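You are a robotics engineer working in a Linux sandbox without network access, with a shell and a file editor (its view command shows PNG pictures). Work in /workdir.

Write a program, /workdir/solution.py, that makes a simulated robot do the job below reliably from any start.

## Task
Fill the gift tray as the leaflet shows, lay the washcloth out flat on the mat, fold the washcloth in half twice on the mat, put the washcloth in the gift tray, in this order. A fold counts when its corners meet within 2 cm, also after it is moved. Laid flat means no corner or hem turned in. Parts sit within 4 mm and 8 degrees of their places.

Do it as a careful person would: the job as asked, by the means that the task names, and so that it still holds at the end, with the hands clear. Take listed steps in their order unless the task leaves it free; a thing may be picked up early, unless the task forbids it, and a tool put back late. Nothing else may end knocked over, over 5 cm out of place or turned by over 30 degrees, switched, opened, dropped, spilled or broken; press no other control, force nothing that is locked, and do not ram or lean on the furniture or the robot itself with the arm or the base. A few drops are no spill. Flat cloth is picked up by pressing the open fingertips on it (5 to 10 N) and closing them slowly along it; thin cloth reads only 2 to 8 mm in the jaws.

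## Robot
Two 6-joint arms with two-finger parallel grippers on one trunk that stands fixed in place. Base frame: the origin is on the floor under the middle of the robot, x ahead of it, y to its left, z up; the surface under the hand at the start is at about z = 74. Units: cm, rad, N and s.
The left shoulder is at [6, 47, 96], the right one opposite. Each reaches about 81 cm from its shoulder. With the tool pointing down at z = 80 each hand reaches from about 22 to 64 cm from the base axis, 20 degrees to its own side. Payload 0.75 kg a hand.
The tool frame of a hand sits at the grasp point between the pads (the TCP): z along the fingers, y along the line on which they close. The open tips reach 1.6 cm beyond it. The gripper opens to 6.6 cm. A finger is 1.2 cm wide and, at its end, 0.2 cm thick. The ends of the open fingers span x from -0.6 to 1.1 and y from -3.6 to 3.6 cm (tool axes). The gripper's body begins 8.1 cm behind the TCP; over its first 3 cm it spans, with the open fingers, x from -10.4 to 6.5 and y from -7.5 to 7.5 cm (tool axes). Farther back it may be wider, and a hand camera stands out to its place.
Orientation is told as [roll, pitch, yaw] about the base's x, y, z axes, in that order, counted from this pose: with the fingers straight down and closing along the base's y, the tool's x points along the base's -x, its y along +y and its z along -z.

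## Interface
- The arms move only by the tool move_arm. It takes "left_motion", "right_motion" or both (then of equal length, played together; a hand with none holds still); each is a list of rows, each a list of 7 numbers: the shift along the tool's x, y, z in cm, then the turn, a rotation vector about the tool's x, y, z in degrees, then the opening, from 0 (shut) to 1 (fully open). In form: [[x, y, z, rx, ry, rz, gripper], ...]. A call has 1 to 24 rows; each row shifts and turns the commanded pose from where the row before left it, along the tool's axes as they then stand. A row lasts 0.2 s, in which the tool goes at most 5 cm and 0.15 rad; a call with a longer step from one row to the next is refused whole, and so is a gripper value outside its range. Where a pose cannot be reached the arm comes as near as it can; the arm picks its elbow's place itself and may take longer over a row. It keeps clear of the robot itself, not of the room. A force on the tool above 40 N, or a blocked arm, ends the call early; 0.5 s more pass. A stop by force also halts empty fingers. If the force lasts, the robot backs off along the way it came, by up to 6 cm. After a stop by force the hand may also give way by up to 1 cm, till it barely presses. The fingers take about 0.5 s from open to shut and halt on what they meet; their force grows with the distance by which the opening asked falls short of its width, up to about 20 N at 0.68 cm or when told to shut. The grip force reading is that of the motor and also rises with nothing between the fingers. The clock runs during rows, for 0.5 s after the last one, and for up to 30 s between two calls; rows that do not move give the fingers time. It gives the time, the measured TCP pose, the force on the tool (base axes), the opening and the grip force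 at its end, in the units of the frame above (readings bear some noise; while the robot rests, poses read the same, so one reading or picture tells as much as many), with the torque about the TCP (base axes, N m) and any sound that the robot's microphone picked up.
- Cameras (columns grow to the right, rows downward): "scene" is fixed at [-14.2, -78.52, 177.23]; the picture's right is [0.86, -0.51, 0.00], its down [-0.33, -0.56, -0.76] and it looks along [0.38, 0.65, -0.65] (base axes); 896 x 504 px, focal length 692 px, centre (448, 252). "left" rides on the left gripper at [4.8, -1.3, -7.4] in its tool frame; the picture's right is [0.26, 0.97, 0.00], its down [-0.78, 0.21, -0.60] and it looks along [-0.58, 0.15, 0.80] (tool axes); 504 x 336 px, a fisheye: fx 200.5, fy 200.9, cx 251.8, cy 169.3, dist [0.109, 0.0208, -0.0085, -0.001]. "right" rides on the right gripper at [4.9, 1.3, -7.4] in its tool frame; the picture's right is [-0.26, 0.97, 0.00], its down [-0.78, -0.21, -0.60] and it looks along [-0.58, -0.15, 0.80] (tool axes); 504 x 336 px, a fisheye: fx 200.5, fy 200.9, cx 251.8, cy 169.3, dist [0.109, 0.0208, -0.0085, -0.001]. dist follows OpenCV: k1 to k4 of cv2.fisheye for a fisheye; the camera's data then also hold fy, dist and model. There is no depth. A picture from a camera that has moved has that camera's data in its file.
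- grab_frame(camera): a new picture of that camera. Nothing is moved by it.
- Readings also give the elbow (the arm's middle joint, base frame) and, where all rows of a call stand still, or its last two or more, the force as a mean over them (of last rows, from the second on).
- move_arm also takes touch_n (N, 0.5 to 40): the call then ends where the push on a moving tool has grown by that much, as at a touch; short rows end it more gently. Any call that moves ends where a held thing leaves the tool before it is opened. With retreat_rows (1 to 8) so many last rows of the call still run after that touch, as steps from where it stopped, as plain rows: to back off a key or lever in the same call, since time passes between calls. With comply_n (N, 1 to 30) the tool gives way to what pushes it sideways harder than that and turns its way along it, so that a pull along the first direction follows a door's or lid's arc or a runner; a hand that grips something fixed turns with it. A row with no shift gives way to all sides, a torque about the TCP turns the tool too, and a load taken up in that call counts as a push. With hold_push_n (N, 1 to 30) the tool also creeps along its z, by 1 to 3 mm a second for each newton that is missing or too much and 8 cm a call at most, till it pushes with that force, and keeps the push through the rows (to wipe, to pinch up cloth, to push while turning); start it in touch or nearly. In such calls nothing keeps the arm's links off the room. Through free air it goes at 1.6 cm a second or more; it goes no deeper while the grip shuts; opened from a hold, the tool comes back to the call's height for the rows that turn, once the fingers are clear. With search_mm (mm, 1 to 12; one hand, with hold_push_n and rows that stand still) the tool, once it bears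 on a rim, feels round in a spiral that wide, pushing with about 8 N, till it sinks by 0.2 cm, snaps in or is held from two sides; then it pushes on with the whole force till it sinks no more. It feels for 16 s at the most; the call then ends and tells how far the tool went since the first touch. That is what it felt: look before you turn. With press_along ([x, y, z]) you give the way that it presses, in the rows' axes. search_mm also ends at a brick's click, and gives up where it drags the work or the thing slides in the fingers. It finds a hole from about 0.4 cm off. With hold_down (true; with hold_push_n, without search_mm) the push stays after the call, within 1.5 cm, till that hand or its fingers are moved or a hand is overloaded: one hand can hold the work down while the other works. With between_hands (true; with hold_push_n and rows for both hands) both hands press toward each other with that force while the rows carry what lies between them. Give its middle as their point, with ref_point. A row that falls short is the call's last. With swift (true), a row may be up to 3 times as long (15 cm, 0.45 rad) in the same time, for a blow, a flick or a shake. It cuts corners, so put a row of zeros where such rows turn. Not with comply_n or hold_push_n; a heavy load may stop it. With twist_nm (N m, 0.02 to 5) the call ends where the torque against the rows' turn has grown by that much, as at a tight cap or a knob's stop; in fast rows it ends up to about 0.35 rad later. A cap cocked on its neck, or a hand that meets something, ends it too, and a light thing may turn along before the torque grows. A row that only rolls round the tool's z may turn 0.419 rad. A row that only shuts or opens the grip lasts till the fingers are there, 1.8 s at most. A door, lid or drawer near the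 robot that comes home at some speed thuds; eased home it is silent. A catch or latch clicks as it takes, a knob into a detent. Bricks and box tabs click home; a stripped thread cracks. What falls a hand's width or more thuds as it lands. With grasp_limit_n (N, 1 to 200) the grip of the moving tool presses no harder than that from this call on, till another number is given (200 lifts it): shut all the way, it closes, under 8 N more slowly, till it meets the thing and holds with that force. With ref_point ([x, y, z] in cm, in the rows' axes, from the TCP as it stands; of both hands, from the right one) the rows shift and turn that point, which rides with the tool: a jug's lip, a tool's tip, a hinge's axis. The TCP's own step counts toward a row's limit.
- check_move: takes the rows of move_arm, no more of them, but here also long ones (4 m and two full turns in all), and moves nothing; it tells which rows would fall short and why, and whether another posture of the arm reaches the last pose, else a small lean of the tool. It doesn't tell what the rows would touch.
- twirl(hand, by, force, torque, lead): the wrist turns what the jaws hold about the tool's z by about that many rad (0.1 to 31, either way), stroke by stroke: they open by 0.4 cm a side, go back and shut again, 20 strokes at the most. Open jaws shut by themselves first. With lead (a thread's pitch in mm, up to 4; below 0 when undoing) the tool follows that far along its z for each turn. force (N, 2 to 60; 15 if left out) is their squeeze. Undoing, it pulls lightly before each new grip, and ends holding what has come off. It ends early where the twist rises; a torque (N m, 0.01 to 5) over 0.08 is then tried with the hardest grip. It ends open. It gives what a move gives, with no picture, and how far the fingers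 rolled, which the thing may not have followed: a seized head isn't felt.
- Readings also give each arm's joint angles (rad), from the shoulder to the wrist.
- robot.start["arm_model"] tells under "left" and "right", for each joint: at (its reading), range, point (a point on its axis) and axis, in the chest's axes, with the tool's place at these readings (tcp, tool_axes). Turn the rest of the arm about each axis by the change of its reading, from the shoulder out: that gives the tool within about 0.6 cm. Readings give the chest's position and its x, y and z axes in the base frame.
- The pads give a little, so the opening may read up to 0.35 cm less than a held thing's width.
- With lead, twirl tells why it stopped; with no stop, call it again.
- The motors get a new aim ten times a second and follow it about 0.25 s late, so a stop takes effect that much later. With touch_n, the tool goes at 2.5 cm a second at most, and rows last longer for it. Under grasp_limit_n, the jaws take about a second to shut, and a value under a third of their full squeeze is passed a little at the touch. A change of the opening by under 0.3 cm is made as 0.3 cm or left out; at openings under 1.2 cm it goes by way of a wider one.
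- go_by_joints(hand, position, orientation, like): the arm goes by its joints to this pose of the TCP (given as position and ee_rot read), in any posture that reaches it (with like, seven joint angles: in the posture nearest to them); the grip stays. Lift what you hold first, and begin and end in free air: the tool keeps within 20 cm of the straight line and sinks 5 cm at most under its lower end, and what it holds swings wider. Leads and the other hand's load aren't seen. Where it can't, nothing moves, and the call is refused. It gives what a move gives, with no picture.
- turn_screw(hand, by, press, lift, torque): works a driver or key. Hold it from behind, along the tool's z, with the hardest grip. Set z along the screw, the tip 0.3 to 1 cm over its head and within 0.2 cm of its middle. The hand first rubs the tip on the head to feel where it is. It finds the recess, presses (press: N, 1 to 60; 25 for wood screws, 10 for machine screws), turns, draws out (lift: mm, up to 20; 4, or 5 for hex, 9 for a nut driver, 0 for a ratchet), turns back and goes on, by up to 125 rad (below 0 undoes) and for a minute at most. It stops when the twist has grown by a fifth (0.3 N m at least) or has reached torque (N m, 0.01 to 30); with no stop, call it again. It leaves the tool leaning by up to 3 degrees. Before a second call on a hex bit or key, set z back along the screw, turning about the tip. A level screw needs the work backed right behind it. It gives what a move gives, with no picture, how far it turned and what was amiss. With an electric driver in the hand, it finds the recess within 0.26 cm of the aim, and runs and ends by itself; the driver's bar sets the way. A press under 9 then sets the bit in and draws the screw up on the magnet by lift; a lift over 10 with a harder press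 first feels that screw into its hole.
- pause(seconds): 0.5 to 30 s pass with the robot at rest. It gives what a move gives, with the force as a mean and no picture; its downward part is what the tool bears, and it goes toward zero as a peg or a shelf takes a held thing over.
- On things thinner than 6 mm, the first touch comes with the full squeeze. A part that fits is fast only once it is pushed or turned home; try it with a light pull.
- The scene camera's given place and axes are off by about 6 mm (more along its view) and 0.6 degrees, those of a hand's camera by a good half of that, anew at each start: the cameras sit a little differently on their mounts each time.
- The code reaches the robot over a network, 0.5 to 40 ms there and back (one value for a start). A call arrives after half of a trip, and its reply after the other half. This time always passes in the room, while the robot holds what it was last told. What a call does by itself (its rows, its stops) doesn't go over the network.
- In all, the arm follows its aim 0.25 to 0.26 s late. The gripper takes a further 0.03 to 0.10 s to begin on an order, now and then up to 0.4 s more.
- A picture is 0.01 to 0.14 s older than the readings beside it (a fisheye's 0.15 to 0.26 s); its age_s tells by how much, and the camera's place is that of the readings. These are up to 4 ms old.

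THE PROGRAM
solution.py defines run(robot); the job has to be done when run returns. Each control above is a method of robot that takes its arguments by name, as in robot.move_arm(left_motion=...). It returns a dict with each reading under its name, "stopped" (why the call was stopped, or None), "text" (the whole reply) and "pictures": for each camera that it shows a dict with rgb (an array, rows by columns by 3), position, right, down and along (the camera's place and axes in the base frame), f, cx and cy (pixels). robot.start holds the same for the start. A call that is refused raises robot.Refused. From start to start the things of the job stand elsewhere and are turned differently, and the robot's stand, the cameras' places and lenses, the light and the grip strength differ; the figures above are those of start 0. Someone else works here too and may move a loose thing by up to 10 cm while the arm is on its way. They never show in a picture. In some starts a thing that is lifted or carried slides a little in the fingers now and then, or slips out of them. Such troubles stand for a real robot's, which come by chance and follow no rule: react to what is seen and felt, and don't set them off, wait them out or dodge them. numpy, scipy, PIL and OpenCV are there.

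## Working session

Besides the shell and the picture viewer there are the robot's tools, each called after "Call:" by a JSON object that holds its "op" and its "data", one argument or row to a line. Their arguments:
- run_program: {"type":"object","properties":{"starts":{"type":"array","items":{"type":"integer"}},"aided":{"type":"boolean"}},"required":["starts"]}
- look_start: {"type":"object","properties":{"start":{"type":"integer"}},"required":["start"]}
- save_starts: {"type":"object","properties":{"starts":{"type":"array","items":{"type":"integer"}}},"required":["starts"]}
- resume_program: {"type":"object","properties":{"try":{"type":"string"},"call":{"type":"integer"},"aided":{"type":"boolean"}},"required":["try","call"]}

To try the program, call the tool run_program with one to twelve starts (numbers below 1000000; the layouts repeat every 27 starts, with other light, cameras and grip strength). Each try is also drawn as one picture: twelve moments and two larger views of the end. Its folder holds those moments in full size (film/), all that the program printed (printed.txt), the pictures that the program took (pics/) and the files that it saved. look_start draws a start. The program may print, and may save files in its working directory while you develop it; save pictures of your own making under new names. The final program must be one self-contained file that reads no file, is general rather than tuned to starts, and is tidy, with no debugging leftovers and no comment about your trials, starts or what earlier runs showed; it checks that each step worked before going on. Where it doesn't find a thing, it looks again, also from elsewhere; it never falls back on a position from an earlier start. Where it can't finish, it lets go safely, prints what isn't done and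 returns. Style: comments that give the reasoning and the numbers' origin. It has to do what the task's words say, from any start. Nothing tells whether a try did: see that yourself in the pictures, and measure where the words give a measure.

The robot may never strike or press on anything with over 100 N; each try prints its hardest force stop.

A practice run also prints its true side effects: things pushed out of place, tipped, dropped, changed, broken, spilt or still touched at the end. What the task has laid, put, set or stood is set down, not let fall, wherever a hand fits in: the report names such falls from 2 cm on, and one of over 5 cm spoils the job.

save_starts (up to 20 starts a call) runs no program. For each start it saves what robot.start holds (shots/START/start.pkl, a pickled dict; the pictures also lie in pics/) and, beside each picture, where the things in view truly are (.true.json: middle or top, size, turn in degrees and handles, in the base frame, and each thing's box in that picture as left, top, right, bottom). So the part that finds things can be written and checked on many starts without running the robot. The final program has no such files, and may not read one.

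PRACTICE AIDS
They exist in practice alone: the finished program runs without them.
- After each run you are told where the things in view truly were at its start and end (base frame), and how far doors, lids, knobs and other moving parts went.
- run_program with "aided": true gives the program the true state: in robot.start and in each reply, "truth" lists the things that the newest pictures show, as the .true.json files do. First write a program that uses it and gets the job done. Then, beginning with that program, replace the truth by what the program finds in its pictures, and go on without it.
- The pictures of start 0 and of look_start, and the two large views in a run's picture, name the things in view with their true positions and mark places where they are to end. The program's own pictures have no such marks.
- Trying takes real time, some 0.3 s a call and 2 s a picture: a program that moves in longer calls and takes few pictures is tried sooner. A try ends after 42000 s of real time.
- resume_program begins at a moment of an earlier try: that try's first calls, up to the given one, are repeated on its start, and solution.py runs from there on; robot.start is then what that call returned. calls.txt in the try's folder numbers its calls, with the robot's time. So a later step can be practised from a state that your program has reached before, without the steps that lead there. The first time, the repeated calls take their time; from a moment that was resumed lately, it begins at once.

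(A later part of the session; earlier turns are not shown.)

```bash
cd /workdir; cat src/h_layers.py src/g_outline.py
```

```text
# ---------------------------------------------------------------------------
# How the corners of the folded cloth lie on one another
# ---------------------------------------------------------------------------

NEAR_END, FAR_END, ON_MAT, IN_TRAY = range(4)   # both ends of the strip, then the packet in two places
# The layers of a fold lie 0.55 cm apart, so the second fold leaves the inner one pi * 0.55 =
# 1.75 cm too long. A slant of the first fold moves a part of that to the strip's other end.
# For that the upper layer stands out by this much at the near end, and short at the far one.
SURPLUS, SKEW = 1.75, np.array([0.7, -0.65])
FACING = np.array([heading(angle)[:2] for angle in (12, 34, 56, 78)])


class Corner:
    """An open corner of the folded cloth: the point of the floor where its outermost
    edges cross, and the two directions that they face."""

    def __init__(self, stage, point, first, second):
        self.stage, self.point, self.first, self.second = stage, point, first, second
        self.axes = np.c_[first, second, UP]

    def at(self, *offset):
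        return self.point + self.axes @ offset

    def edge(self, view):
        """The points of a picture's outline round the corner, in its axes; None if they are hidden."""
        outline = Outline([view], (self.point[:2] - 11, self.point[:2] + 11), self.point[2], 0.08)
        spots = ((outline.points - self.point) @ self.axes)[:, :2]
        own = norm(spots - spots[spots.sum(1).argmax()]) < 3
        return spots[own] if outline.area > 20 and outline.real[own].all() else None

    def follow(self, view):
        """Moves the point to where a picture from above shows it; returns that sight."""
        spots = self.edge(view)
        if spots is None or norm(spots.max(0)) > 5:
            raise Lost("the washcloth is no longer where it was")
        self.point = self.at(*spots.max(0), 0)
        return (view.eye - self.point) @ self.axes, ((spots - spots.max(0)) @ FACING.T).max(0)

    def sight(self, view):
        """The camera's place, and how far out it sees the cloth reach in some directions."""
        spots = self.edge(view)
        return None if spots is None else ((view.eye - self.point) @ self.axes, (spots @ FACING.T).max(0))


class Layers:
    """The layers of plain cloth cannot be told apart in a picture, but its outline is seen to
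    1 mm, and a slanted view shifts high corners against low ones. So many guesses are drawn from
    the way that folds scatter, and each wanders till it fits the outlines that have been seen."""

    def __init__(self, chance):
        self.chance, self.sights = chance, {}
        self.luck = chance.normal(size=(200, 32))

    @staticmethod
    def corners(luck):
        """For each stage the corners of all guesses, from the lowest layer up, in a Corner's axes."""
        wild = np.sinh(0.5 * luck) / 0.5   # big slips are less rare than a bell curve has them
        # The means and spreads are measured ones, in cm. The first fold is off at each end
        # across the strip (skew) and along it (slide), partly at both ends alike.
        skew = SKEW + 0.3 * (wild[:, :1] + wild[:, 1:3])
        slide = 0.3 * (skew[:, :1] - skew[:, 1:]) + (0.35, 0.05) + 0.18 * (wild[:, 3:4] + wild[:, 4:6])
        near, far = np.c_[-slide[:, 0], skew[:, 0]], np.c_[slide[:, 1], skew[:, 1]]
        # The second fold lays the near pair of corners on the far pair.
        upper = near + (SURPLUS, -0.25) + (0.27, 0.22) * wild[:, 6:8]
        lower = far + (0.0, 0.12) + (0.08, 0.18) * wild[:, 8:10]
        packet = np.stack([-lower, lower, upper, -upper], 1) / 2
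        packet[:, 2:] += (0.0, -0.3) + (0.4, 0.27) * wild[:, None, 10:12]
        # Carrying shears the layers a little, and the lowest ones are held least well.
        carried = packet + np.outer((-0.5, -0.15, 0.1, 0.5), (0, 1))
        carried += ((0.3, 0.5), (0.3, 0.4), (0.2, 0.2), (0.2, 0.2)) * wild[:, 12:20].reshape(-1, 4, 2)
        places = np.hstack([np.stack([0 * near, near, 0 * far, far], 1), packet, carried])
        # Corners float above the floor: by so much, give or take so much.
        usual, spread = np.array([(0.35, 0.2), (1.05, 0.5)] * 2 + [(0.3, 0.12), (0.8, 0.25), (1.7, 0.4), (2.55, 0.4)] * 2).T
        stages = np.split(np.dstack([places, np.maximum(0.2, usual + spread * wild[:, 20:])]), (2, 4, 8), axis=1)
        return [stage - stage.max(1, keepdims=True) * (1, 1, 0) for stage in stages]

    @staticmethod
    def misses(corners, sight):
        """How much farther than the guesses a picture shows the cloth to reach."""
        eye, reach = sight
        shadows = eye[:2] + (corners - eye)[..., :2] * eye[2] / (eye[2] - corners[..., 2:])
        return reach - (shadows @ FACING.T).max(1)

    def misfit(self, luck):
        """Minus the log of each guess's likelihood. A shift of all corners together is free."""
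        total, stages = 0.0, self.corners(luck)
        for stage, sights in self.sights.items():
            misses = np.stack([self.misses(stages[stage], sight) for sight in sights], 1)
            misses -= misses.mean(1, keepdims=True) @ FACING @ np.linalg.pinv(FACING)
            total = total + 4 * np.log1p((misses ** 2).mean(2) / 0.16 ** 2).sum(1)
        return total

    def sift(self):
        """Metropolis steps that keep the bell curve of the luck, at first with a lenient misfit."""
        misfit, shape = self.misfit(self.luck), self.luck.shape
        for leniency in np.maximum(np.geomspace(8, 0.125, 900), 1):
            share = self.chance.uniform(size=shape) ** 2 * (self.chance.uniform(size=shape) < 0.12)
            luck = np.sqrt(1 - share ** 2) * self.luck + share * self.chance.normal(size=shape)
            new = self.misfit(luck)
            better = new - misfit < leniency * self.chance.exponential(size=len(luck))
            self.luck[better], misfit[better] = luck[better], new[better]

    def middle(self, corner, view):
        """The point of the floor under the mean of a corner's layers, by a new picture from above."""
        corners = self.corners(self.luck)[corner.stage]
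        shift = np.linalg.pinv(FACING) @ self.misses(corners, corner.follow(view)).mean(0)
        return corner.at(*corners.mean((0, 1))[:2] + shift, 0)

    def odds(self):
        """The share of the guesses in which all corners meet within 2 cm, at every stage."""
        places = [corners[..., :2] for corners in self.corners(self.luck)]
        return np.all([norm(stage[:, None] - stage[:, :, None]).max((1, 2)) < 2 for stage in places], axis=0).mean()


# ---------------------------------------------------------------------------
# The cloth as seen from above
# ---------------------------------------------------------------------------

CLOTH_SIDE = 29.7   # measured on the flat cloth
CELL = 0.2          # the size of a pixel on the table, seen from 40 cm


def cloth_hull(views, area):
    """Points that all pictures show as cloth: the room that it may take."""
    layers = []
    for z in TABLE + np.array([0.5, 2.0, 3.5, 5.0]):
        grid = level_grid(*area, 1.0, z)
        seen, cloth = (sum(view.at(image(view), grid) for view in views) for image in
                       (lambda view: view.clear, lambda view: view.mask("cloth")))
        layers.append(grid[(seen > 1.5) & (cloth > 0.7 * seen)])
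    return np.vstack(layers)


class Tip:
    """A convex corner of the outline: its number on the outline, its place, the
    direction in which it points and its angles (degrees) at 2.5 and 6 cm from it."""

    def __init__(self, index, point, outward, angles):
        self.index, self.point, self.outward, self.angles = index, point, outward, angles
        # A true corner of the cloth is square at both distances.
        self.squareness = np.exp(-np.sum(((np.array(angles) - 90) / (28, 35)) ** 2))


class Outline:
    """The largest patch of a level plane that no picture shows as anything but cloth.
    A part that stands up hides ground from one side only, so two sides give its footprint."""

    def __init__(self, views, area, z=MAT_TOP + 0.25, cell=CELL, in_sight=None):
        grid = level_grid(*area, cell, z)
        shown = np.array([view.at(view.clear, grid) > 0.99 for view in views])
        cloths = np.array([view.at(view.mask("cloth"), grid) for view in views])
        if in_sight:   # a thing that stands in the way tells nothing of what lies behind it
            for view, own, disputed in zip(views, shown, shown & (cloths < 0.5) & (cloths.max(0) > 0.5)):
                own[disputed] = in_sight(view.eye, grid[disputed] + 0.4 * UP)
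        cloth, seen = np.where(shown, cloths, 1.0).min(0), shown.any(0)
        patch = cv2.morphologyEx(np.uint8((cloth > 0.5) & seen), cv2.MORPH_CLOSE, disc(2))
        patch = cv2.morphologyEx(patch, cv2.MORPH_OPEN, disc(1))
        contours = cv2.findContours(patch, cv2.RETR_EXTERNAL, cv2.CHAIN_APPROX_NONE)[0]
        contour = max(contours, key=cv2.contourArea, default=np.zeros((1, 1, 2), np.int32))
        self.area = cv2.contourArea(contour) * cell ** 2
        columns, rows = contour[:, 0].T
        # Evenly spaced points, anticlockwise, and whether the pictures show what lies beyond each.
        points = gaussian_filter1d(grid[rows, columns], 1.2, axis=0, mode="wrap")
        lengths = np.cumsum(norm(points - np.roll(points, 1, axis=0)))
        marks = np.arange(0, lengths[-1] + 1e-9, CELL)
        self.points = np.array([np.interp(marks, lengths, axis) for axis in points.T]).T
        open_view = cv2.erode(np.uint8(seen), disc(2), borderValue=0)
        self.real = np.interp(marks, lengths, open_view[rows, columns]) > 0.99
        self.middle = self.points.mean(0)

    def angles(self, distance):
        """The inner angle at each point, between the points so far before and after it."""
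        before, after = (np.roll(self.points, int(way * distance / CELL), axis=0) - self.points for way in (1, -1))
        return np.degrees(np.arctan2(np.cross(after, before)[:, 2], (before * after).sum(1))) % 360, unit(unit(before) + unit(after))

    def tips(self):
        (near, inward), (far, _) = self.angles(2.5), self.angles(6.0)
        span = int(2.5 / CELL)
        sharpest = minimum_filter1d(near, 2 * span + 1, mode="wrap")
        whole = minimum_filter1d(self.real, 2 * span + 1, mode="wrap")
        return [Tip(k, self.points[k], -inward[k], (near[k], far[k]))
                for k in np.flatnonzero((near == sharpest) & (near < 140) & whole)]

    def hems(self, step):
        """Points at even steps along the outline, as tips that are not square at all."""
        along = unit(np.roll(self.points, -8, axis=0) - np.roll(self.points, 8, axis=0))
        return [Tip(k, self.points[k], np.cross(along[k], UP), (180, 180))
                for k in range(0, len(self.points), int(step / CELL)) if self.real[k]]

    def bulge(self, first, second):
        """How far the outline stands out, and in, from the straight line between two of
        its points, going anticlockwise from the first."""
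        part = np.roll(self.points, -first, axis=0)[:(second - first) % len(self.points) + 1]
        beside = np.cross(part - part[0], unit(part[-1] - part[0]))[:, 2]
        return beside.max(), -beside.min()

    def box(self):
        """The corners of the four-sided figure whose sides fit the outline, anticlockwise,
        and the farthest that the outline strays from it."""
        corners = cv2.boxPoints(cv2.minAreaRect(np.float32(self.points[:, :2]))).astype(float)
        corners = corners[np.argsort([bearing(corner - corners.mean(0)) for corner in corners])]
        points = self.points[:, :2]
        for _ in range(3):
            along = unit(np.roll(corners, -1, axis=0) - corners)
            normals = np.c_[along[:, 1], -along[:, 0]]
            beside = points @ normals.T - (corners * normals).sum(1)
            lines = []
            for side in range(4):
                own = points[(beside.argmax(1) == side) & self.real]
                own = own if len(own) > 5 else corners[[side, (side + 1) % 4]]
                dx, dy, x, y = cv2.fitLine(np.float32(own), cv2.DIST_HUBER, 0.3, 0.01, 0.01).ravel()
                lines.append(np.cross([x, y, 1.0], [x + dx, y + dy, 1.0]))
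            crossings = np.cross(np.roll(lines, 1, axis=0), lines)
            corners = crossings[:, :2] / np.where(np.abs(crossings[:, 2:]) < 1e-6, 1e-6, crossings[:, 2:])
        stray = max(np.abs(beside.max(1)).max(), cdist(corners, points).min(1).max() - 0.4)
        return np.c_[corners, np.full(4, self.points[0, 2])], stray
```

```bash
cd /workdir; cat src/h_spread.py
```

```text
# ---------------------------------------------------------------------------
# Laying the cloth out flat
# ---------------------------------------------------------------------------

CLOTH_LAYER = 0.25   # one layer, as the jaws read it
HOVER = 11.0         # from this height the camera sees 4 cm round the fingertips' aim
PRESS = 0.8          # the arm gives by 1 cm to 8 N, so an aim this deep presses with 6 N
PINCH = 4.0          # the opening before a pinch; it takes up about half as much cloth


def tips_of(M):
    return apply(M, TIPS)


def level(v):
    return np.asarray(v) * (1, 1, 0)


class Pinch:
    """A way to pinch a tip: the hand's yaw and pose, how far inside the tip it aims,
    and how many layers lie there."""

    def __init__(self, tip, yaw, inset, layers, tool, cost):
        self.tip, self.yaw, self.inset, self.layers, self.tool, self.cost = tip, yaw, inset, layers, tool, cost


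class Spreader(Packer):
    """Cloth that hangs from two points has true corners lowest, and they come to lie
    free when it is laid down trailing. Hung from two neighbouring corners it is a flat
    sheet. So it is laid again and again, from the two tips that look most like these."""

    def cloth_centre(self):
        """Where the flat cloth is to lie: wholly on the mat, which leaves 4.1 cm each way, and
        else between the arms and so far ahead that the plate lets the hands at its near hem."""
        x, y = self.mat[:2, 3]
        return np.array([np.clip(43.2, x - 2.8, x + 3.3), np.clip(0, y - 2.6, y + 2.6), MAT_TOP])

    def clear_of_things(self, M, opening):
        """Inside the tray, whose place is known to 1 mm, the fingers may come nearer to things."""
        margin = 0.25 if self.in_tray(tips_of(M)) else 0.8
        return not self.clashes(M, hand_solids(opening, margin), self.obstacles())

    def in_tray(self, points):
        """Whether points lie in the tray's free part, or at most over its walls."""
        return (np.abs(apply(inv(self.things[TRAY].pose), points) - CLOTH_PLACE)[..., :2] < TRAY.size[0] / 2).all()

    def hands_meet(self, tools):
        """Whether the hands come within 2 cm, along the line between them, if one or both go to new poses."""
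        left, right = (tools.get(arm, arm.tool) for arm in self.arms)
        across = unit(level((left - right)[:3, 3]))
        return (apply(left, HAND_CORNERS) @ across).min() - (apply(right, HAND_CORNERS) @ across).max() < 2

    def go(self, paths, speed=25.0, **options):
        if not self.move_both(paths, speed, **options):
            raise Lost("a hand was stopped on its way")

    # ---- looking

    def in_sight(self, eye, points):
        """For each of some points, whether none of the known things hides it."""
        frames = [(inv(thing.pose), part.solid) for thing in self.known() for part in thing.shape.parts]
        return np.all([entry(apply(M, eye), apply(M, points) - apply(M, eye), solid) > 1 for M, solid in frames], axis=0)

    def see_cloth(self):
        """Pictures of the cloth's last place, from more sides till all its outline is seen."""
        centre, views = np.r_[self.cloth_at[:2], MAT_TOP], []
        arms = [arm for arm in self.arms if arm.side * centre[1] > -22]
        for arm in self.arms:
            self.rise(arm)
            if arm not in arms:
                self.make_way(arm, pose(centre))
        for turn, ahead in ((90, 0), (0, -10), (0, 9)):
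            poses = {arm: arm.viewing(centre + (ahead, 8 * arm.side * (len(arms) - 1), 0), 38, -arm.side * turn, 15, 7)
                     for arm in arms}
            poses = {arm: M for arm, M in poses.items() if M is not None}
            if poses:
                self.go({arm: [M] for arm, M in poses.items()}, openings={arm: FULL_OPEN for arm in poses})
                views += [self.look(arm) for arm in poses]
                outline = Outline(views, ((14, centre[1] - 32), (72, centre[1] + 32)), in_sight=self.in_sight)
                if len(views) > 1 and outline.real.all():
                    break
        return outline if views else None

    def find_cloth(self):
        """The cloth's outline. If it isn't where it was left, the whole table is searched."""
        for turn in (0, 60, None):
            outline = self.see_cloth()
            # Even heaped or folded twice it covers some 200 square cm.
            if outline and outline.area > 100 and outline.real.mean() > 0.8:
                self.cloth_at = outline.middle
                return outline
            if turn is not None:
                self.cloth_at = Outline(self.survey(turn), self.area()).middle
        raise Trouble("the washcloth was not found")

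    def on_mat(self, points):
        """Whether points lie on the mat, as nearly as the pictures can tell that."""
        return np.abs(apply(inv(self.mat), points)[:, :2]).max() < MAT_HALF + 0.4

    def lies_flat(self, outline):
        """A corner that is turned in strays from the square, and a hem shortens two sides."""
        corners, stray = outline.box()
        sides = norm(corners - np.roll(corners, 1, axis=0))
        say("flat?", sides, round(stray, 2), round(outline.area), corners[:, :2].ravel())
        return outline.real.mean() > 0.9 and stray < 0.9 and np.abs(sides - CLOTH_SIDE).max() < 1.2

    # ---- pinching

    def pinch_pose(self, arm, point, yaw, opening=PINCH):
        """The most upright pose with the fingertips on a point, or None. Both have to
        touch, so the hand may lean only about the line along which they close."""
        for tilt in sorted(range(-42, 43, 6), key=abs):
            M = Grip(point + UP * 0.6 * abs(np.sin(np.radians(tilt))), yaw + 90, 0, opening, tilt).tool
            if arm.can(M, raised(M, -PRESS), self.above(arm, M)) and self.clear_of_things(raised(M, 0.4), opening):
                # The wrist needs some roll left for the moves that follow.
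                return M if abs(arm.solve(M)[5]) < 2.75 else None
        return None

    @staticmethod
    def above(arm, M):
        return arm.leaning(backed(M, HOVER))

    def ground(self, point, layers=0):
        """The place under a point on the mat, the table or the tray's floor, or on cloth that lies there."""
        floor = TABLE + TRAY_FLOOR if self.in_tray(point) else self.floor(point)
        return np.r_[point[:2], floor + layers * CLOTH_LAYER]

    def pinches(self, arm, tip, layers=1):
        """The ways in which a hand can pinch a tip, best first. Closing along the tip's
        direction, one finger stays outside and the other draws the tip up between them.
        Closing across it, both have to stand on the cloth. After a miss they aim farther in.
        Of several layers they take the top one alone, if both stand well inside its edges."""
        found = []
        for turn in range(-180, 180, 30):
            across = abs(np.sin(np.radians(turn)))
            yaw, inset = bearing(tip.outward) + 90 + turn, 0.5 + 1.6 * across ** 2 + min(self.misses, 2)
            inset = inset if layers == 1 else 4.5 + across
            M = self.pinch_pose(arm, self.ground(tip.point - inset * tip.outward, layers), yaw)
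            if M is not None:
                yaw = arm.azimuth(tip.point) + wrap(yaw - arm.azimuth(tip.point))
                found.append(Pinch(tip, yaw, inset, layers, M, 0.5 * across ** 2 + lean_of(M) / 120))
        return sorted(found, key=lambda pinch: pinch.cost)

    def press_and_close(self, targets, depth=PRESS):
        """Presses open fingertips on the cloth and shuts them; returns where they came down."""
        self.go({arm: [backed(M, 1.6)] for arm, M in targets.items()}, 15)
        self.go({arm: [backed(M, 0.9)] for arm, M in targets.items()}, 5)
        self.go({arm: [raised(M, -depth)] for arm, M in targets.items()}, 4, free=False)
        places = {arm: tips_of(arm.tool) for arm in targets}
        forces = [arm.force.copy() for arm in targets]
        self.grip(list(targets), 0)
        say("pinch", *[f"{arm.name} off {places[arm] - tips_of(M)} F {f} w {arm.width} lean {lean_of(M):.0f}" for (arm, M), f in zip(targets.items(), forces)])
        return places

    def take_tip(self, arm, pinch):
        """From above a tip: sees where it now is, and pinches it."""
        before = pinch.tip
        outline = Outline([self.look(arm)], (before.point[:2] - 11, before.point[:2] + 11))
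        # The other hand's pinch draws the cloth along by up to 4 cm. A mere hem is the last choice.
        found = [(norm(tip.point - before.point) + extra, tip) for extra, tips in ((0, outline.tips()), (3.5, outline.hems(0.6)))
                 for tip in tips if tip.outward @ before.outward > 0.5]
        distance, tip = min(found, key=lambda pair: pair[0], default=(np.inf, None))
        if distance > 5.5:
            raise Lost("the cloth's tip is no longer where it was")
        say("tip moved", (tip.point - before.point)[:2], np.round(tip.angles))
        M = self.pinch_pose(arm, self.ground(tip.point - pinch.inset * tip.outward, pinch.layers), pinch.yaw)
        if M is None:
            options = [option for option in self.pinches(arm, tip, pinch.layers) if not self.hands_meet({arm: option.tool})]
            if not options:
                raise Lost("the cloth's tip is out of reach")
            M, pinch.yaw = options[0].tool, options[0].yaw
            self.go({arm: [self.above(arm, M)]})
        self.press_and_close({arm: M})
        if arm.width < CLOTH_LAYER / 2:
            self.misses += 1
            raise Lost(f"the {arm.name} hand missed the cloth")
        return tips_of(M)

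    # ---- carrying

    @staticmethod
    def carrying(arm, point, yaw):
        """The most upright pose with the fingertips at a point, or as near as the plate allows."""
        M = arm.reaching(point, yaw, 0, TIPS)
        while arm.meets_plate(shifted(M, -0.5 * AHEAD)):
            M = shifted(M, 0.5 * AHEAD)
        return M

    def lay_paths(self, holds, end, way, length, drag):
        """Paths that lay down cloth which hangs so long, with the hands ending round a point.
        `holds` gives each hand's offset and yaw. The hands advance by `drag` more than they sink,
        most of it while the lowest hem lands, so that it is swept back and not turned under."""
        steps = ((-length - drag, length + 2.5), (2.5 - length - drag / 3, length - 2.5), (-3, 3.2), (0, 1.0))
        return {arm: [self.carrying(arm, end + offset + along * way + height * UP, yaw) for along, height in steps]
                for arm, (offset, yaw) in holds.items()}

    def feasible(self, paths):
        return all(arm.can(*path) and all(self.clear_of_things(M, 3.0) for M in path[-2:]) for arm, path in paths.items())

    def release(self, arms, way=np.zeros(3), opening=3.0):
        """Opens the jaws and draws them off the way that the pinched part should fall."""
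        self.grip(arms, opening)
        paths = {arm: [arm.leaning(shifted(arm.tool, way + height * UP), TIPS) for height in (2.5, 11)] for arm in arms}
        for arm, path in paths.items():
            if not arm.can(*path):
                path[:] = [backed(arm.tool, distance) for distance in (2.5, 11)]
        self.move_both(paths, 12)

    def put_down(self):
        """After a mishap, lowers whatever cloth the hands hold to the mat before they let go."""
        arms, centre, paths = [arm for arm in self.arms if arm.opening == 0], self.cloth_centre()[:2], {}
        for arm in arms:
            point = tips_of(arm.tool)
            path = [self.carrying(arm, (*np.clip(point[:2], centre - (8, 14), centre + (8, 14)), z), -arm.side * 45)
                    for z in (point[2], MAT_TOP + 3)]
            if self.busy(arm) and point[2] > MAT_TOP + 5 and arm.can(*path):
                paths[arm] = path
        if paths:
            self.move_both(paths, 12)
        if arms:
            self.cloth_at = np.mean([tips_of(arm.tool) for arm in arms], axis=0)
            self.release(arms)

    # ---- laying it out with one hand

    def lane(self, arm):
        """Paths for trailing the cloth from one corner, 40 cm long, across free ground
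        where both hands can reach it and as near to its place on the mat as that allows."""
        points, choices = self.obstacles()[::5, :2], []
        goal = self.cloth_centre()
        for x, y, turn in itertools.product((38, 41), np.arange(-12, 13, 3), (15, 30, 45)):
            way = heading(-arm.side * (90 + turn))
            end = np.array([x, y, MAT_TOP]) + 19 * way
            # The cloth is narrow at the hand, and 12 cm to either side farther back.
            room = min(cdist([(end - back * way)[:2]], points).min() - width for back, width in ((0, 4), (15, 11), (27, 12), (39, 5)))
            choices.append((abs(y - goal[1] / 2) + turn / 10 + 3 * max(0.0, -room) + max(0.0, 31 - end[0]), len(choices), end, way))
        for _, _, end, way in sorted(choices):
            paths = self.lay_paths({arm: (0, -arm.side * 45)}, end, way, 37.5, 2)
            if self.feasible(paths):
                return paths, end, way
        raise Trouble("there is no room to lay the washcloth down")

    def lay_from_one(self, arm, pinch):
        paths, end, way = self.lane(arm)
        self.make_way(self.other(arm), pose((0, -arm.side * 30, 0)))
        self.go({arm: [self.above(arm, pinch.tool)]}, openings={arm: PINCH})
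        point = self.take_tip(arm, pinch)
        # Straight up at first, so that the cloth is not dragged over its neighbours.
        heights = (3, 24, 41) if self.in_tray(point) else (3, 24)
        self.go({arm: [self.carrying(arm, point + UP * height, pinch.yaw) for height in heights]}, 15)
        self.cloth_at, self.held = end - 19 * way, [end]
        self.go(paths, 16)
        self.release([arm], way)

    # ---- laying it out with both hands

    def pair_score(self, outline, first, second):
        """How much two tips look like neighbouring corners that have not just been tried."""
        distance = norm(first.point - second.point)
        crooked = min(sum(outline.bulge(a.index, b.index)) for a, b in ((first, second), (second, first)))
        hem = np.exp(-((distance - 29) / 3) ** 2 - (crooked / 3.5) ** 2)
        tried = sum(any(norm(tip.point - point) < 6 for point in self.held) for tip in (first, second))
        return (first.squareness + second.squareness + hem - 0.08 * max(0.0, 25 - distance, distance - 31)
                - (0, 0.15, 1.5)[tried])

    def best_pair(self, outline, tips, options):
        """Pinches for both hands, or None. The tips are to end side by side, and a hand that
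        turns against that swing would leave a twist in the cloth."""
        best, chosen = 0.0, None
        pairs = [(self.pair_score(outline, left, right), left, right) for left, right in itertools.permutations(tips, 2)
                 if 19 < norm(left.point - right.point) < 38 and (left.point - right.point)[1] > -6]
        for score, left, right in sorted(pairs, key=lambda pair: -pair[0]):
            swing = wrap(90 - bearing(left.point - right.point))
            if score <= best:
                break
            for pinches in itertools.product(options(self.left, left), options(self.right, right)):
                twists = sum(abs(pinch.yaw + swing + 90 * arm.side) > 90 for arm, pinch in zip(self.arms, pinches))
                value = score - sum(pinch.cost for pinch in pinches) / 2 - 0.25 * twists - abs(swing) / 400
                if value > best and not self.hands_meet({arm: pinch.tool for arm, pinch in zip(self.arms, pinches)}):
                    best, chosen = value, pinches
        say("pair", round(best, 2), *[f"{p.tip.point[:2]} sq {p.tip.squareness:.2f} cost {p.cost:.2f}" for p in chosen or ()])
        return chosen

    def abreast(self, middle, span, swing=0.0, yaws=None):
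        """Both hands side by side round a point, their line turned by so many degrees."""
        return {arm: [self.carrying(arm, middle + arm.side * span / 2 * heading(90 + swing),
                                    yaws[arm] if yaws else -45 * arm.side)] for arm in self.arms}

    def span(self):
        return norm(tips_of(self.left.tool) - tips_of(self.right.tool))

    def stretch(self, middle, span):
        """Draws the hands apart till they fall short by 0.8 cm, which takes 3 N."""
        while span < 33 and self.span() > span - 0.8:
            span = max(span + 2.0, 23.0)
            self.go(self.abreast(middle, span), 8, free=False)
            say("stretch", round(span, 1), round(self.span(), 2), self.left.force, self.right.force, self.left.width, self.right.width)
        return self.span() - 0.2

    def lay_from_two(self, pinches):
        pinches, points = dict(zip(self.arms, pinches)), {}
        self.go({arm: [self.above(arm, pinch.tool)] for arm, pinch in pinches.items()}, openings={arm: PINCH for arm in pinches})
        self.held = [pinch.tip.point for pinch in pinches.values()]
        # The tip that is harder to reach comes first, before it is drawn farther away.
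        for arm, pinch in sorted(pinches.items(), key=lambda item: -lean_of(item[1].tool)):
            points[arm] = self.take_tip(arm, pinch)
            # A little slack lets the other pinch draw the cloth its way.
            slack = 1.2 * unit(pinches[self.other(arm)].tip.point - points[arm])
            self.go({arm: [self.carrying(arm, points[arm] + slack + 3 * UP, pinch.yaw)]}, 10)
        line = level(points[self.left] - points[self.right])
        centre, span, swing = self.cloth_centre(), norm(line) - 1.2, wrap(bearing(line) - 90)
        start, top = sum(points.values()) / 2, centre + (-18, 0, 34)
        halfway = self.abreast((start + top) / 2 + 4 * UP, span, swing / 2,
                               {arm: (pinch.yaw - 45 * arm.side) / 2 for arm, pinch in pinches.items()})
        self.go({arm: halfway[arm] + path for arm, path in self.abreast(top, min(span, 33)).items()}, 16)
        span = self.stretch(top, min(span, 33))
        way = AHEAD
        holds = {arm: (arm.side * span / 2 * heading(90), -45 * arm.side) for arm in self.arms}
        # The pinches have taken up 1 cm of the cloth at true corners, and up to 2.4 cm elsewhere.
        length, end = CLOTH_SIDE - 2.4, centre + (CLOTH_SIDE / 2 - 1) * way
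        self.cloth_at, self.held = centre, [end + offset + 2 * way for offset, _ in holds.values()]
        self.go(self.lay_paths(holds, end, way, length, 5), 14, free=False)
        self.release(self.arms, way)

    def lay_again(self, outline, tips, afresh=False, layers=1):
        """Lays the cloth down anew: from two of some tips if it can, or else from one.
        `afresh` asks for one that is no corner, since cloth that hangs from there opens."""
        known = {}

        def options(arm, tip):
            if (arm, tip.index) not in known:
                known[arm, tip.index] = self.pinches(arm, tip, layers)
            return known[arm, tip.index]

        pair = None if afresh else self.best_pair(outline, tips, options)
        if pair:
            return self.lay_from_two(pair)
        tips = tips + outline.hems(8)
        for tip in sorted(tips, key=lambda tip: self.chance.uniform(0, 0.3 + self.misses) + tip.squareness * (1 if afresh else -1)):
            for arm in sorted(self.arms, key=lambda arm: -arm.side * tip.point[1]):
                if options(arm, tip):
                    say("one hand", arm.name, tip.point[:2], round(tip.squareness, 2))
                    return self.lay_from_one(arm, options(arm, tip)[0])
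        raise Trouble("the washcloth lies out of reach")
```

```bash
cd /workdir; cat src/a_core.py
```

```text
import contextlib
import copy
import itertools

import cv2
import numpy as np
from scipy.ndimage import gaussian_filter1d, minimum_filter1d
from scipy.optimize import least_squares
from scipy.spatial.distance import cdist

TABLE = 74.0      # height of the table top; all heights are calibrated to it
TIP = 1.6         # the fingertips reach this far beyond the TCP
TIPS = np.array([0.4, 0.0, TIP])   # the middle between their ends, in the tool frame
FULL_OPEN = 6.6   # widest opening of the jaws
AHEAD, UP = np.array([1.0, 0.0, 0.0]), np.array([0.0, 0.0, 1.0])
DOWN_AXES = np.diag([-1.0, 1.0, -1.0])   # tool axes at roll = pitch = yaw = 0


class Trouble(Exception):
    """A step did not work; the text says which."""


class Lost(Trouble):
    """A move, a grasp or a placing failed in a way that is worth another try."""


# A picture that shows nothing of use leaves a fit without points; that is worth another try too.
MISHAPS = (Lost, ValueError, IndexError, cv2.error)


# ---------------------------------------------------------------------------
# Poses (4 x 4 matrices, cm; angles named yaw or tilt are in degrees)
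# ---------------------------------------------------------------------------

def rot(vector):
    return cv2.Rodrigues(np.array(vector, float))[0]


def rotvec(R):
    axis = np.array([R[2, 1] - R[1, 2], R[0, 2] - R[2, 0], R[1, 0] - R[0, 1]]) / 2
    sin, cos = np.linalg.norm(axis), (np.trace(R) - 1) / 2
    if cos < -0.9:
        return cv2.Rodrigues(np.ascontiguousarray(R))[0].ravel()
    return axis * (np.arctan2(sin, cos) / sin if sin > 1e-12 else 1.0)


def pose(position=(0, 0, 0), R=None):
    M = np.eye(4)
    M[:3, 3] = position
    if R is not None:
        M[:3, :3] = R
    return M


def spin(yaw):
    return rot(UP * np.radians(yaw))


def upright(x, y, z, yaw):
    return pose((x, y, z), spin(yaw))


def yaw_of(M):
    return bearing(M[:2, 0])


def bearing(v):
    return np.degrees(np.arctan2(v[1], v[0]))


def heading(yaw):
    return spin(yaw)[:, 0]


def wrap(angle, period=360.0):
    return (angle + period / 2) % period - period / 2


def unit(v):
    return v / np.maximum(np.linalg.norm(v, axis=-1, keepdims=True), 1e-9)


def norm(v):
    return np.linalg.norm(v, axis=-1)


def inv(M):
    return pose(-M[:3, :3].T @ M[:3, 3], M[:3, :3].T)


def apply(M, points):
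    return np.asarray(points, float) @ M[:3, :3].T + M[:3, 3]


def from_six(v):
    return pose(v[:3], rot(v[3:]))


def to_six(M):
    return np.r_[M[:3, 3], rotvec(M[:3, :3])]


def shifted(M, by):
    return pose(M[:3, 3] + by, M[:3, :3])


def raised(M, height):
    return shifted(M, UP * height)


def orthonormal(R):
    u, _, vt = np.linalg.svd(R)
    return u @ vt


def camera_pose(picture):
    axes = np.c_[picture["right"], picture["down"], picture["along"]]
    return pose(picture["position"], orthonormal(axes))


# ---------------------------------------------------------------------------
# Arms
# ---------------------------------------------------------------------------

JOINTS = [0, 1, 3, 4, 5, 6]   # the third of the seven readings is a dummy
HAND_LENGTH = 20.0            # wrist centre to TCP, from the arm model
WRIST_REACH = 59.3            # upper arm 30.6 + forearm 30, less a bend of the elbow
ELBOW_LIMIT = 2.47            # the arm silently stays short of bends over about 2.53 rad
# A joint rests off its aim (rad): it sags, and friction stops it short. The sag and a part of the
# friction grow with the lever on which the hand hangs from it. Fitted to the readings of free moves.
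JOINT_FRICTION = np.array([5.5, 0, 3, 2, 1.8, 5]) / 1000
SAG_PER_CM, FRICTION_PER_CM = np.array([[0, 13, 10.5, 25, 21, 0], [0, 8.2, 5, 0, 0, 0]]) / 30000
# The robot keeps these corners of the hand (fingers, rail, camera, back; tool
# axes) off its base plate. They and the limits come from check_move's answers.
HAND_CORNERS = np.array([[x, side * y, z] for side in (1, -1) for x, y, z in (
    (1.5, 3.6, 1.6), (2.2, 4.9, -1.0), (-1.6, 4.9, -1.0), (3.3, 7.4, -4.2), (-3.4, 7.4, -4.2), (6.6, 1.5, -6.4),
    (-9.8, 2.0, -9.5))])
PLATE_FRONT, PLATE_TOP = 18.7, 84.5


class Arm:
    """Kinematics and state of one arm.

    The readings come from the motors and are off by constant joint offsets.
    `nominal` maps joints to the pose that the robot reports and is commanded
    in; `true` maps them to where the hand really is, once calibrated.
    """

    def __init__(self, name, start):
        model = start["arm_model"][name]
        chest = np.array(start["chest position"])
        self.name = name
        self.side = 1 if name == "left" else -1
        self.rest = np.array(model["at"])[JOINTS]
        self.range = np.array(model["range"])[JOINTS]
        self.points = np.array(model["point"])[JOINTS] + chest
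        self.axes = unit(np.array(model["axis"])[JOINTS])
        self.home = pose(model["tcp"] + chest, orthonormal(np.array(model["tool_axes"]).T))
        self.shoulder = self.points[1]
        self.errors = np.zeros(18)   # joint offsets, camera mount, arm base
        self.opening, self.view = 1.0, None
        self.read(start)
        self.lose_aim()
        self.mounts = [to_six(inv(self.nominal(self.q)) @ camera_pose(start["pictures"][name]))]

    def read(self, reply):
        roll, pitch, yaw = reply[self.name + "_ee_rot"]
        R = rot([0, 0, yaw]) @ rot([0, pitch, 0]) @ rot([roll, 0, 0]) @ DOWN_AXES
        # The pose is told to 0.1 mm, the joints only to 1 mrad: refine them.
        joints = np.array(reply[self.name + "_joint angles"])[JOINTS]
        self.q = self.invert(pose(reply[self.name + "_position"], R), joints)
        self.force = np.array(reply[self.name + "_contact_force"])
        self.width = reply[self.name + "_gripper_width"]
        self.squeeze = reply[self.name + "_gripper_force"]

    def chain(self, q):
        """Tool pose and its Jacobian by the product of the joints' turns."""
        M, axes, points = np.eye(4), [], []
        for axis, point, angle in zip(self.axes, self.points, q - self.rest):
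            axes.append(M[:3, :3] @ axis)
            points.append(apply(M, point))
            R = rot(axis * angle)
            M = M @ pose(point - R @ point, R)
        M = M @ self.home
        return M, np.vstack([np.cross(axes, M[:3, 3] - np.array(points)).T, np.array(axes).T])

    def nominal(self, q):
        return self.chain(q)[0]

    def invert(self, target, q):
        """Damped Newton steps from q to the joints of a nominal pose."""
        scale = np.r_[1, 1, 1, [HAND_LENGTH] * 3]
        for _ in range(40):
            M, J = self.chain(q)
            miss = scale * np.r_[target[:3, 3] - M[:3, 3], rotvec(target[:3, :3] @ M[:3, :3].T)]
            if np.abs(miss).max() < 1e-3:
                break
            J = J * scale[:, None]
            step = np.linalg.solve(J.T @ J + 0.05 * np.eye(6), J.T @ miss)
            q = q + step / max(1.0, np.abs(step).max() / 0.4)
        return q

    def base(self, errors):
        return pose(self.shoulder) @ from_six(errors[12:]) @ pose(-self.shoulder)

    def true(self, q, errors=None):
        errors = self.errors if errors is None else errors
        return self.base(errors) @ self.nominal(q + errors[:6])

    def mount(self, errors=None):
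        """True pose of the camera in the tool frame."""
        errors = self.errors if errors is None else errors
        return from_six(errors[6:12]) @ self.told_mount()

    def told_mount(self):
        return from_six(np.mean(self.mounts, axis=0))

    @property
    def tool(self):
        return self.true(self.q)

    pose = tool

    def solve(self, target, reach=WRIST_REACH):
        """Joints (elbow up, wrist unflipped) for a true pose, or None."""
        target = inv(self.base(self.errors)) @ target
        wrist = target[:3, 3] - HAND_LENGTH * target[:3, 2] - self.shoulder
        if norm(wrist) > reach:
            return None
        azimuth = np.radians(bearing(wrist))
        q = np.array([azimuth * self.axes[0, 2], 0.3, 1.4, 0.0, 1.2, 0.0])
        sideways = self.nominal(q)[:3, :2].T @ target[:3, 0]
        q[5] = np.arctan2(sideways[1], sideways[0]) * np.sign(self.axes[5] @ self.home[:3, 2])
        q = self.invert(target, q)
        if norm(to_six(inv(self.nominal(q)) @ target)) > 0.02:
            return None
        q = q - self.errors[:6]
        q[5] = wrap(q[5], 2 * np.pi)
        inside = (q > self.range[:, 0] + 0.05) & (q < self.range[:, 1] - 0.05)
        # A nearly straight wrist would make the forearm spin: keep it bent.
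        return q if inside.all() and q[4] > 0.15 and abs(q[3]) < 1.4 else None

    def meets_plate(self, M):
        x, y, z = apply(M, HAND_CORNERS).T
        # The arms' own feet stand on the plate and are taller.
        wall = np.where(np.abs(np.abs(y) - abs(self.shoulder[1])) < 12, PLATE_TOP + 6, PLATE_TOP)
        return ((x < PLATE_FRONT) & (z < wall)).any()

    def can(self, *poses):
        """Whether the arm reaches all these poses with some room to spare."""
        for M in poses:
            q = None if self.meets_plate(M) else self.solve(M, WRIST_REACH - 0.5)
            if q is None or q[2] > ELBOW_LIMIT:
                return False
        return True

    def azimuth(self, point):
        return bearing(np.asarray(point)[:2] - self.shoulder[:2])

    def hand(self, point, yaw, tilt=0.0, lean=None, held=(0, 0, 0)):
        """Tool pose with its point `held` at a place: fingers down and the camera
        looking along yaw, then tilted so that the fingers point toward the
        direction lean (away from the shoulder, if none is given)."""
        lean = self.azimuth(point) if lean is None else lean
        R = rot(np.radians(tilt) * heading(lean - 90)) @ spin(yaw) @ DOWN_AXES
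        return pose(np.array(point) - R @ held, R)

    def leaning(self, M, held=(0, 0, 0)):
        """A pose, tilted about a point of the tool as far as the arm needs to reach it."""
        point = apply(M, held)
        for tilt in np.radians(np.arange(0, 70, 2)):
            R = rot(tilt * heading(self.azimuth(point) - 90)) @ M[:3, :3]
            if norm(point - R @ held - HAND_LENGTH * R[:, 2] - self.shoulder) < WRIST_REACH - 1.5:
                break
        return pose(point - R @ held, R)

    def reaching(self, point, yaw, tilt=0.0, held=(0, 0, 0)):
        return self.leaning(self.hand(point, yaw, tilt, None, held), held)

    def viewing(self, point, distance, yaw, tilt=0.0, ahead=8.0):
        """A pose from which the camera sees a point so many degrees ahead of the
        fingers' direction. The fingers leave -8 to 18 degrees free."""
        for more in range(int(tilt), 75, 3):
            M = self.hand(point, yaw, more)
            sight = rot([0, -np.radians(ahead), 0])[:, 2]
            M[:3, 3] = point - M[:3, :3] @ (distance * sight + self.mount()[:3, 3])
            if self.can(M):
                return M
        return None

    def lag(self, q, ways):
        """How far from their aim the joints rest at q, after sliding up (1) or down (-1) their range."""
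        M, J = self.chain(q)
        levers = np.cross(J[3:].T, M[:3, 2] * HAND_LENGTH / 2)[:, 2] - J[2]
        return SAG_PER_CM * levers - ways * (JOINT_FRICTION + FRICTION_PER_CM * np.abs(levers))

    def lose_aim(self):
        """Rows count from the robot's aim, which is unknown at first and after a
        stop or a push. The next long free move shows it again."""
        self.aim, self.lost_aim = self.q - self.lag(self.q, 0), True

    def aim_for(self, q, q_from):
        """The aim that friction turns into the joints q, coming from q_from."""
        return q - np.where(np.abs(q - q_from) > 0.002, self.lag(q, np.sign(q - q_from)), self.q - self.aim)

    def learn(self, turned):
        """After a free move, the joints that slid show where the aim is. Each move scatters
        by 0.005 rad, so while the aim is about known, it is corrected by a quarter only."""
        slid = np.abs(turned) > 0.008
        surplus = (self.q - self.aim - self.lag(self.q, np.sign(turned))) * slid
        lost = self.lost_aim or np.abs(surplus).max() > 0.04
        self.aim, self.lost_aim = self.aim + surplus * (1.0 if lost else 0.25), lost and slid.sum() < 5


def eased(count):
    """Shares of a path after each of so many rows, slower at both ends."""
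    middle = np.arange(count) + 0.5
    steps = np.minimum(1.0, np.minimum(middle, count - middle) / 1.5)
    return np.cumsum(steps) / steps.sum()


class Body:
    """Both arms: motion, grip and pictures."""

    def __init__(self, robot):
        self.robot = robot
        self.left, self.right = self.arms = [Arm(name, robot.start) for name in ("left", "right")]
        self.moved = False
        self.table_colour = {}

    def call(self, control, **arguments):
        try:
            reply = getattr(self.robot, control)(**arguments)
        except self.robot.Refused as refusal:
            raise Trouble(f"{control} was refused: {refusal}") from None
        for arm in self.arms:
            arm.read(reply)
        self.moved = control != "pause"
        return reply

    def pause(self, seconds=0.5):
        self.call("pause", seconds=seconds)

    @staticmethod
    def line(arm, start, end, count):
        """Rows for a straight way of the TCP. The orientation follows the
        joints, so that the wrist turns the way that its range allows."""
        first, last = arm.nominal(start), arm.nominal(end)
        rows, before = [], first
        for share in eased(count):
            M = arm.nominal(start + share * (end - start))
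            M[:3, 3] = first[:3, 3] + share * (last[:3, 3] - first[:3, 3])
            rows.append(to_six(inv(before) @ M))
            before = M
        return np.array(rows)

    def play(self, aims, speed=20.0, openings=None, **options):
        """Runs the arms together through their lists of aims; False if stopped."""
        rows = {arm: [] for arm in aims}
        for leg in range(len(next(iter(aims.values())))):
            for count in itertools.count(1):
                lines = [self.line(arm, ([arm.aim] + way)[leg], way[leg], count) for arm, way in aims.items()]
                steps = np.vstack(lines)
                # A row lasts 0.2 s and may turn by 0.15 rad.
                if norm(steps[:, :3]).max() <= speed * 0.2 and norm(steps[:, 3:]).max() <= 0.145:
                    break
            for arm, steps in zip(aims, lines):
                rows[arm].extend(steps)
        for arm, way in aims.items():
            if openings and arm in openings:
                arm.opening = float(np.clip(openings[arm] / FULL_OPEN, 0, 1))
            rows[arm] = [[*map(float, row[:3]), *map(float, np.degrees(row[3:])), arm.opening]
                         for row in rows[arm]]
            arm.aim = way[-1]
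        for first in range(0, len(rows[arm]), 24):
            motions = {arm.name + "_motion": rows[arm][first:first + 24] for arm in aims}
            reply = self.call("move_arm", **motions, **options)
            if reply["stopped"] or "out of reach" in reply["text"]:
                for arm in aims:
                    arm.lose_aim()
                return False
        return True

    def move_both(self, paths, speed=20.0, openings=None, free=True, **options):
        """Moves hands through lists of true poses; False if stopped on the way.
        `free` says that nothing but a light load acts on the hands at the end."""
        aims, last_start = {}, {}
        for arm, path in paths.items():
            joints = [arm.solve(M, WRIST_REACH + 0.7) for M in path]
            if any(q is None for q in joints):
                raise Lost(f"the {arm.name} hand cannot reach {path[-1][:3, 3].round()}")
            aims[arm] = [arm.aim_for(q, before) for q, before in zip(joints, [arm.q] + joints)]
            last_start[arm] = ([arm.q] + joints)[-2]
        arrived = self.play(aims, speed, openings, **options)
        if arrived and free:
            for arm in paths:
                arm.learn(arm.q - last_start[arm])
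        return arrived

    def move(self, arm, *path, speed=20.0, opening=None, **options):
        return self.move_both({arm: path}, speed, None if opening is None else {arm: opening}, **options)

    def creep(self, arm, target, point=(0, 0, 0), within=0.12, tries=3):
        """Corrects a pose in free air till a point of the tool is where the target
        has it. Every move scatters by about 1 mm, so less is a matter of luck."""
        def miss():
            return norm((apply(arm.tool, point) - apply(target, point)) * (1, 1, 0.5))

        for _ in range(tries):
            if miss() < within:
                break
            self.move(arm, target, speed=5.0)
        return miss()

    def push(self, arm, force, rows, opening=None, **options):
        """Presses straight down with a force for so many rows; then, if an
        opening is given, the jaws go to it while the push lasts."""
        motion = [[0.0] * 6 + [arm.opening]] * rows
        if opening is not None:
            arm.opening = opening / FULL_OPEN
            motion += [[0.0] * 6 + [arm.opening]] * 2
        reply = self.call("move_arm", **{arm.name + "_motion": motion}, hold_push_n=force,
                          press_along=(-arm.tool[2, :3]).tolist(), **options)
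        arm.lose_aim()
        return reply

    def grip(self, arms, opening, limit=200):
        """Sets the jaws of one or two hands; the second row lets them settle."""
        arms = arms if isinstance(arms, (list, tuple)) else [arms]
        for arm in arms:
            arm.opening = float(np.clip(opening / FULL_OPEN, 0, 1))
        motions = {arm.name + "_motion": [[0.0] * 6 + [arm.opening]] * 2 for arm in arms}
        self.call("move_arm", **motions, grasp_limit_n=limit)

    def look(self, arm):
        """A picture from a hand, with the calibrated pose of its camera."""
        if self.moved:
            self.pause()   # pictures are 0.26 s old, and the arm trails by as much
        picture = self.robot.grab_frame(camera=arm.name)["pictures"][arm.name]
        told = camera_pose(picture)
        if len(arm.mounts) < 6:
            arm.mounts.append(to_six(inv(arm.nominal(arm.q)) @ told))
        arm.q = arm.invert(told @ inv(arm.told_mount()), arm.q)
        view = View(picture, arm.tool @ arm.mount(), arm)
        if arm.name not in self.table_colour:
            self.table_colour[arm.name] = view.find_table_colour()
        view.balance(self.table_colour[arm.name])
        arm.view = view
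        return view
```

```bash
cd /workdir; cat dev/t_j.py; echo ------; cat dev/t_g7.py; echo ------; cat dev/t_g8.py; echo -----; cat dev/t_sh.py; echo; ls; ls tries 2>/dev/null | tail -12
```

```text
"""Estimator: odds against the truth"""
import sys; sys.path.insert(0,'/workdir/dev')
from rd import *
def f(v): return '('+','.join(f'{x:4.1f}' for x in v)+')'
def gap(C): return cdist(C[:,:2],C[:,:2]).max()
for run in runs(*sys.argv[1:]):
    log=rd(run); I=None; fl=[]
    for n,k,r in log:
        if n!='note' or k['tag']!='state': continue
        if k['name']=='FLAT': print(run[-3:],'FLAT',k['open'],'h',(k['C'][:,2]-74.2).round(1), 'sides',np.sort(cdist(k['C'][:,:2],k['C'][:,:2])[np.triu_indices(4,1)])[:4].round(1))
        if k['name']=='inspect': I=k
        if k['name']=='judge' and max(k['stages'])>=2:
            C=k['C'][I['order']][[1,2,3,0]]; P=(C-I['point'])@I['axes']
            print('   ',run[-3:],f"t{k['time']:.0f}",k['stages'],f"odds {k['odds']:.2f} misfit {k['misfit']:.1f} gap {gap(C):.2f} n{len(I['sights'])}",*[f(p) for p in P])
------
"""Fold 2: what predicts the landing"""
import sys; sys.path.insert(0,'/workdir/dev')
from rd import *
def f(v): return '('+','.join(f'{x:5.2f}' for x in v)+')'
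R=[]
for run in runs(*sys.argv[1:]):
    log=rd(run); S={}
    for n,k,r in log:
        if n!='note' or k['tag']!='state': continue
        nm=k['name']; S[nm]=k
        if nm=='released' and 'before' in S and 'd' in S['before']:
            b=S['before']; o=b['order']; way,out=b['d'],-b['h']; A=np.c_[way,out,UP]
            near=lambda s:S[s]['C'][o][[0,3]].mean(0); far=lambda s:S[s]['C'][o][[1,2]].mean(0); tip=lambda s:S[s]['tip']
            C=b['C'][o]; a=(C[3]-C[0])@A; bb=(C[2]-C[1])@A
            if abs(a[1])>2.6: continue
            pr=(tip('pressed')-near('before'))@A; drawn=(far('lifted')-far('before'))@A; ln=(far('lifted')-tip('lifted'))@A; nl=(near('lifted')-tip('lifted'))@A
            land=(tip('down')-far('lifted'))@A; mid=(near('released')-far('released'))@A; dn=(near('down')-far('down'))@A; mv=(far('released')-far('lifted'))@A
            skew=((far('before')-near('before'))@A)
            T=S['down']['tools'][0] if 'tools' in S['down'] else np.eye(4)
            R.append(dict(run=run,a=a,b=bb,pr=pr,drawn=drawn,ln=ln,nl=nl,land=land,mid=mid,dn=dn,mv=mv,skew=skew,w=S['lifted']['w'],T=T,A=A,F=S['pressed']['F']))
            print(run[1:3]+run[-3:],'a',f(a[:2]),'len',f(skew[:2]),'pin',f(pr[:2]),f"F{S['pressed']['F'][2]:3.0f} w{S['lifted']['w']:.2f}",'drawn',f(drawn[:2]),'far-tip',f(ln[:2]),'near-tip',f(nl),'land',f(land),'down',f(dn),'mid',f(mid[:2]),'mv',f(mv[:2]))
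pickle.dump(R,open('/tmp/f2.pkl','wb'))
------
import pickle,numpy as np
np.set_printoptions(precision=2,suppress=True,linewidth=220)
R=[r for r in pickle.load(open('/tmp/f2.pkl','rb')) if r['mid'][0]>-5 and r['a'][0]<2 and r['a'][1]<2]
F=dict(dpin=lambda r:r['land'][1]-r['pr'][1], dfar=lambda r:r['land'][1]+r['ln'][1], free=lambda r:r['ln'][0]-25.4, len=lambda r:r['skew'][0]-29.15, pinx=lambda r:r['pr'][0]-1.2, drawn=lambda r:r['drawn'][0]+1.6,
 w=lambda r:r['w']-.65, ax=lambda r:r['a'][0]-.6, ay=lambda r:r['a'][1]-.7, by=lambda r:r['b'][1]+.5, inset=lambda r:-r['pr'][1]-7.2, h=lambda r:r['land'][2]-1.7, skew=lambda r:r['skew'][1], landx=lambda r:r['land'][0]+3.5,left=lambda r:np.linalg.det(r['A'])*r['A'][0,1]*0+(r['A'][1,0]<0))
def reg(R,y,names):
    X=np.array([[1]+[F[n](r) for n in names] for r in R]); Y=np.array([y(r) for r in R]); c=np.linalg.lstsq(X,Y,rcond=None)[0]; e=Y-X@c
    H=np.diag(X@np.linalg.pinv(X)); s=np.sqrt((e**2).sum()/(len(Y)-X.shape[1])); se=s*np.sqrt(np.diag(np.linalg.pinv(X.T@X)))
    print(f'n{len(Y)} sd{Y.std():.2f} res{s:.2f} loo{np.sqrt(((e/(1-H))**2).mean()):.2f}',' '.join(f'{n}:{a:.2f}({b:.2f})' for n,a,b in zip(['1']+names,c,se))); return e
yx=lambda r:r['mid'][0]-r['mv'][0]*0-r['land'][0]; yy=lambda r:r['mid'][1]
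for name,S in (('028/9',[r for r in R if r['run'][:3]!='027']),('all',R)):
    print(name)
    for names in (['dpin'],['dpin','free'],['dpin','free','len'],['dpin','free','len','inset'],['dpin','free','len','pinx','ax'],['dpin','free','len','left','w','h'],['dpin','pinx','drawn','ax'],['dpin','free','ax','ay','by','skew'],['dpin','free','ax']): e=reg(S,yx,names)
    print(e)
    for names in (['dpin'],['dfar'],['dpin','dfar'],['dpin','inset','ay','by'],['dpin','free','left']): e=reg(S,yy,names)
-----
"""The common shift of an inspection's sights against the true corners, and what is left"""
exec(open('/workdir/dev/rd.py').read())
def f(v): return '('+','.join(f'{x:5.2f}' for x in v)+')'
P=np.linalg.pinv(FACING); T={}
for run in runs(*sys.argv[1:]):
    for n,k,r in rd(run):
        if n=='note' and k['tag']=='state' and k['name']=='inspect':
            C=k['C'][k['order']][{0:[0,3],1:[1,2]}.get(k['stage'],[1,2,3,0])]; L=(C-k['point'])@k['axes']
            if cdist(L[:,:2],L[:,:2]).max()>3.7: continue
            M=np.array([Layers.misses(L[None],s)[0] for s in k['sights']]); sh=P@M.mean(0); res=np.sqrt(((M-FACING@sh)**2).mean(1))
            T.setdefault(k['stage'],[]).append((sh,P@M[0],res,[s[0] for s in k['sights']],(M-FACING@sh).mean(1)))
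            if k['stage']>1: print(run[-3:],k['stage'],f(sh),'top view',f(P@M[0]),'res',f((M-FACING@sh).mean(1)),'rms',f(res))
for st,v in sorted(T.items()):
    a=np.array([x[0] for x in v]); b=np.array([x[1] for x in v]); print(st,len(v),'shift',f(a.mean(0)),f(a.std(0)),'top',f(b.mean(0)),f(b.std(0)),'rms',np.median(np.concatenate([x[2] for x in v])).round(2))

dev
pics
runs
shots
solution.py
src
src_024
src_029
start0
```

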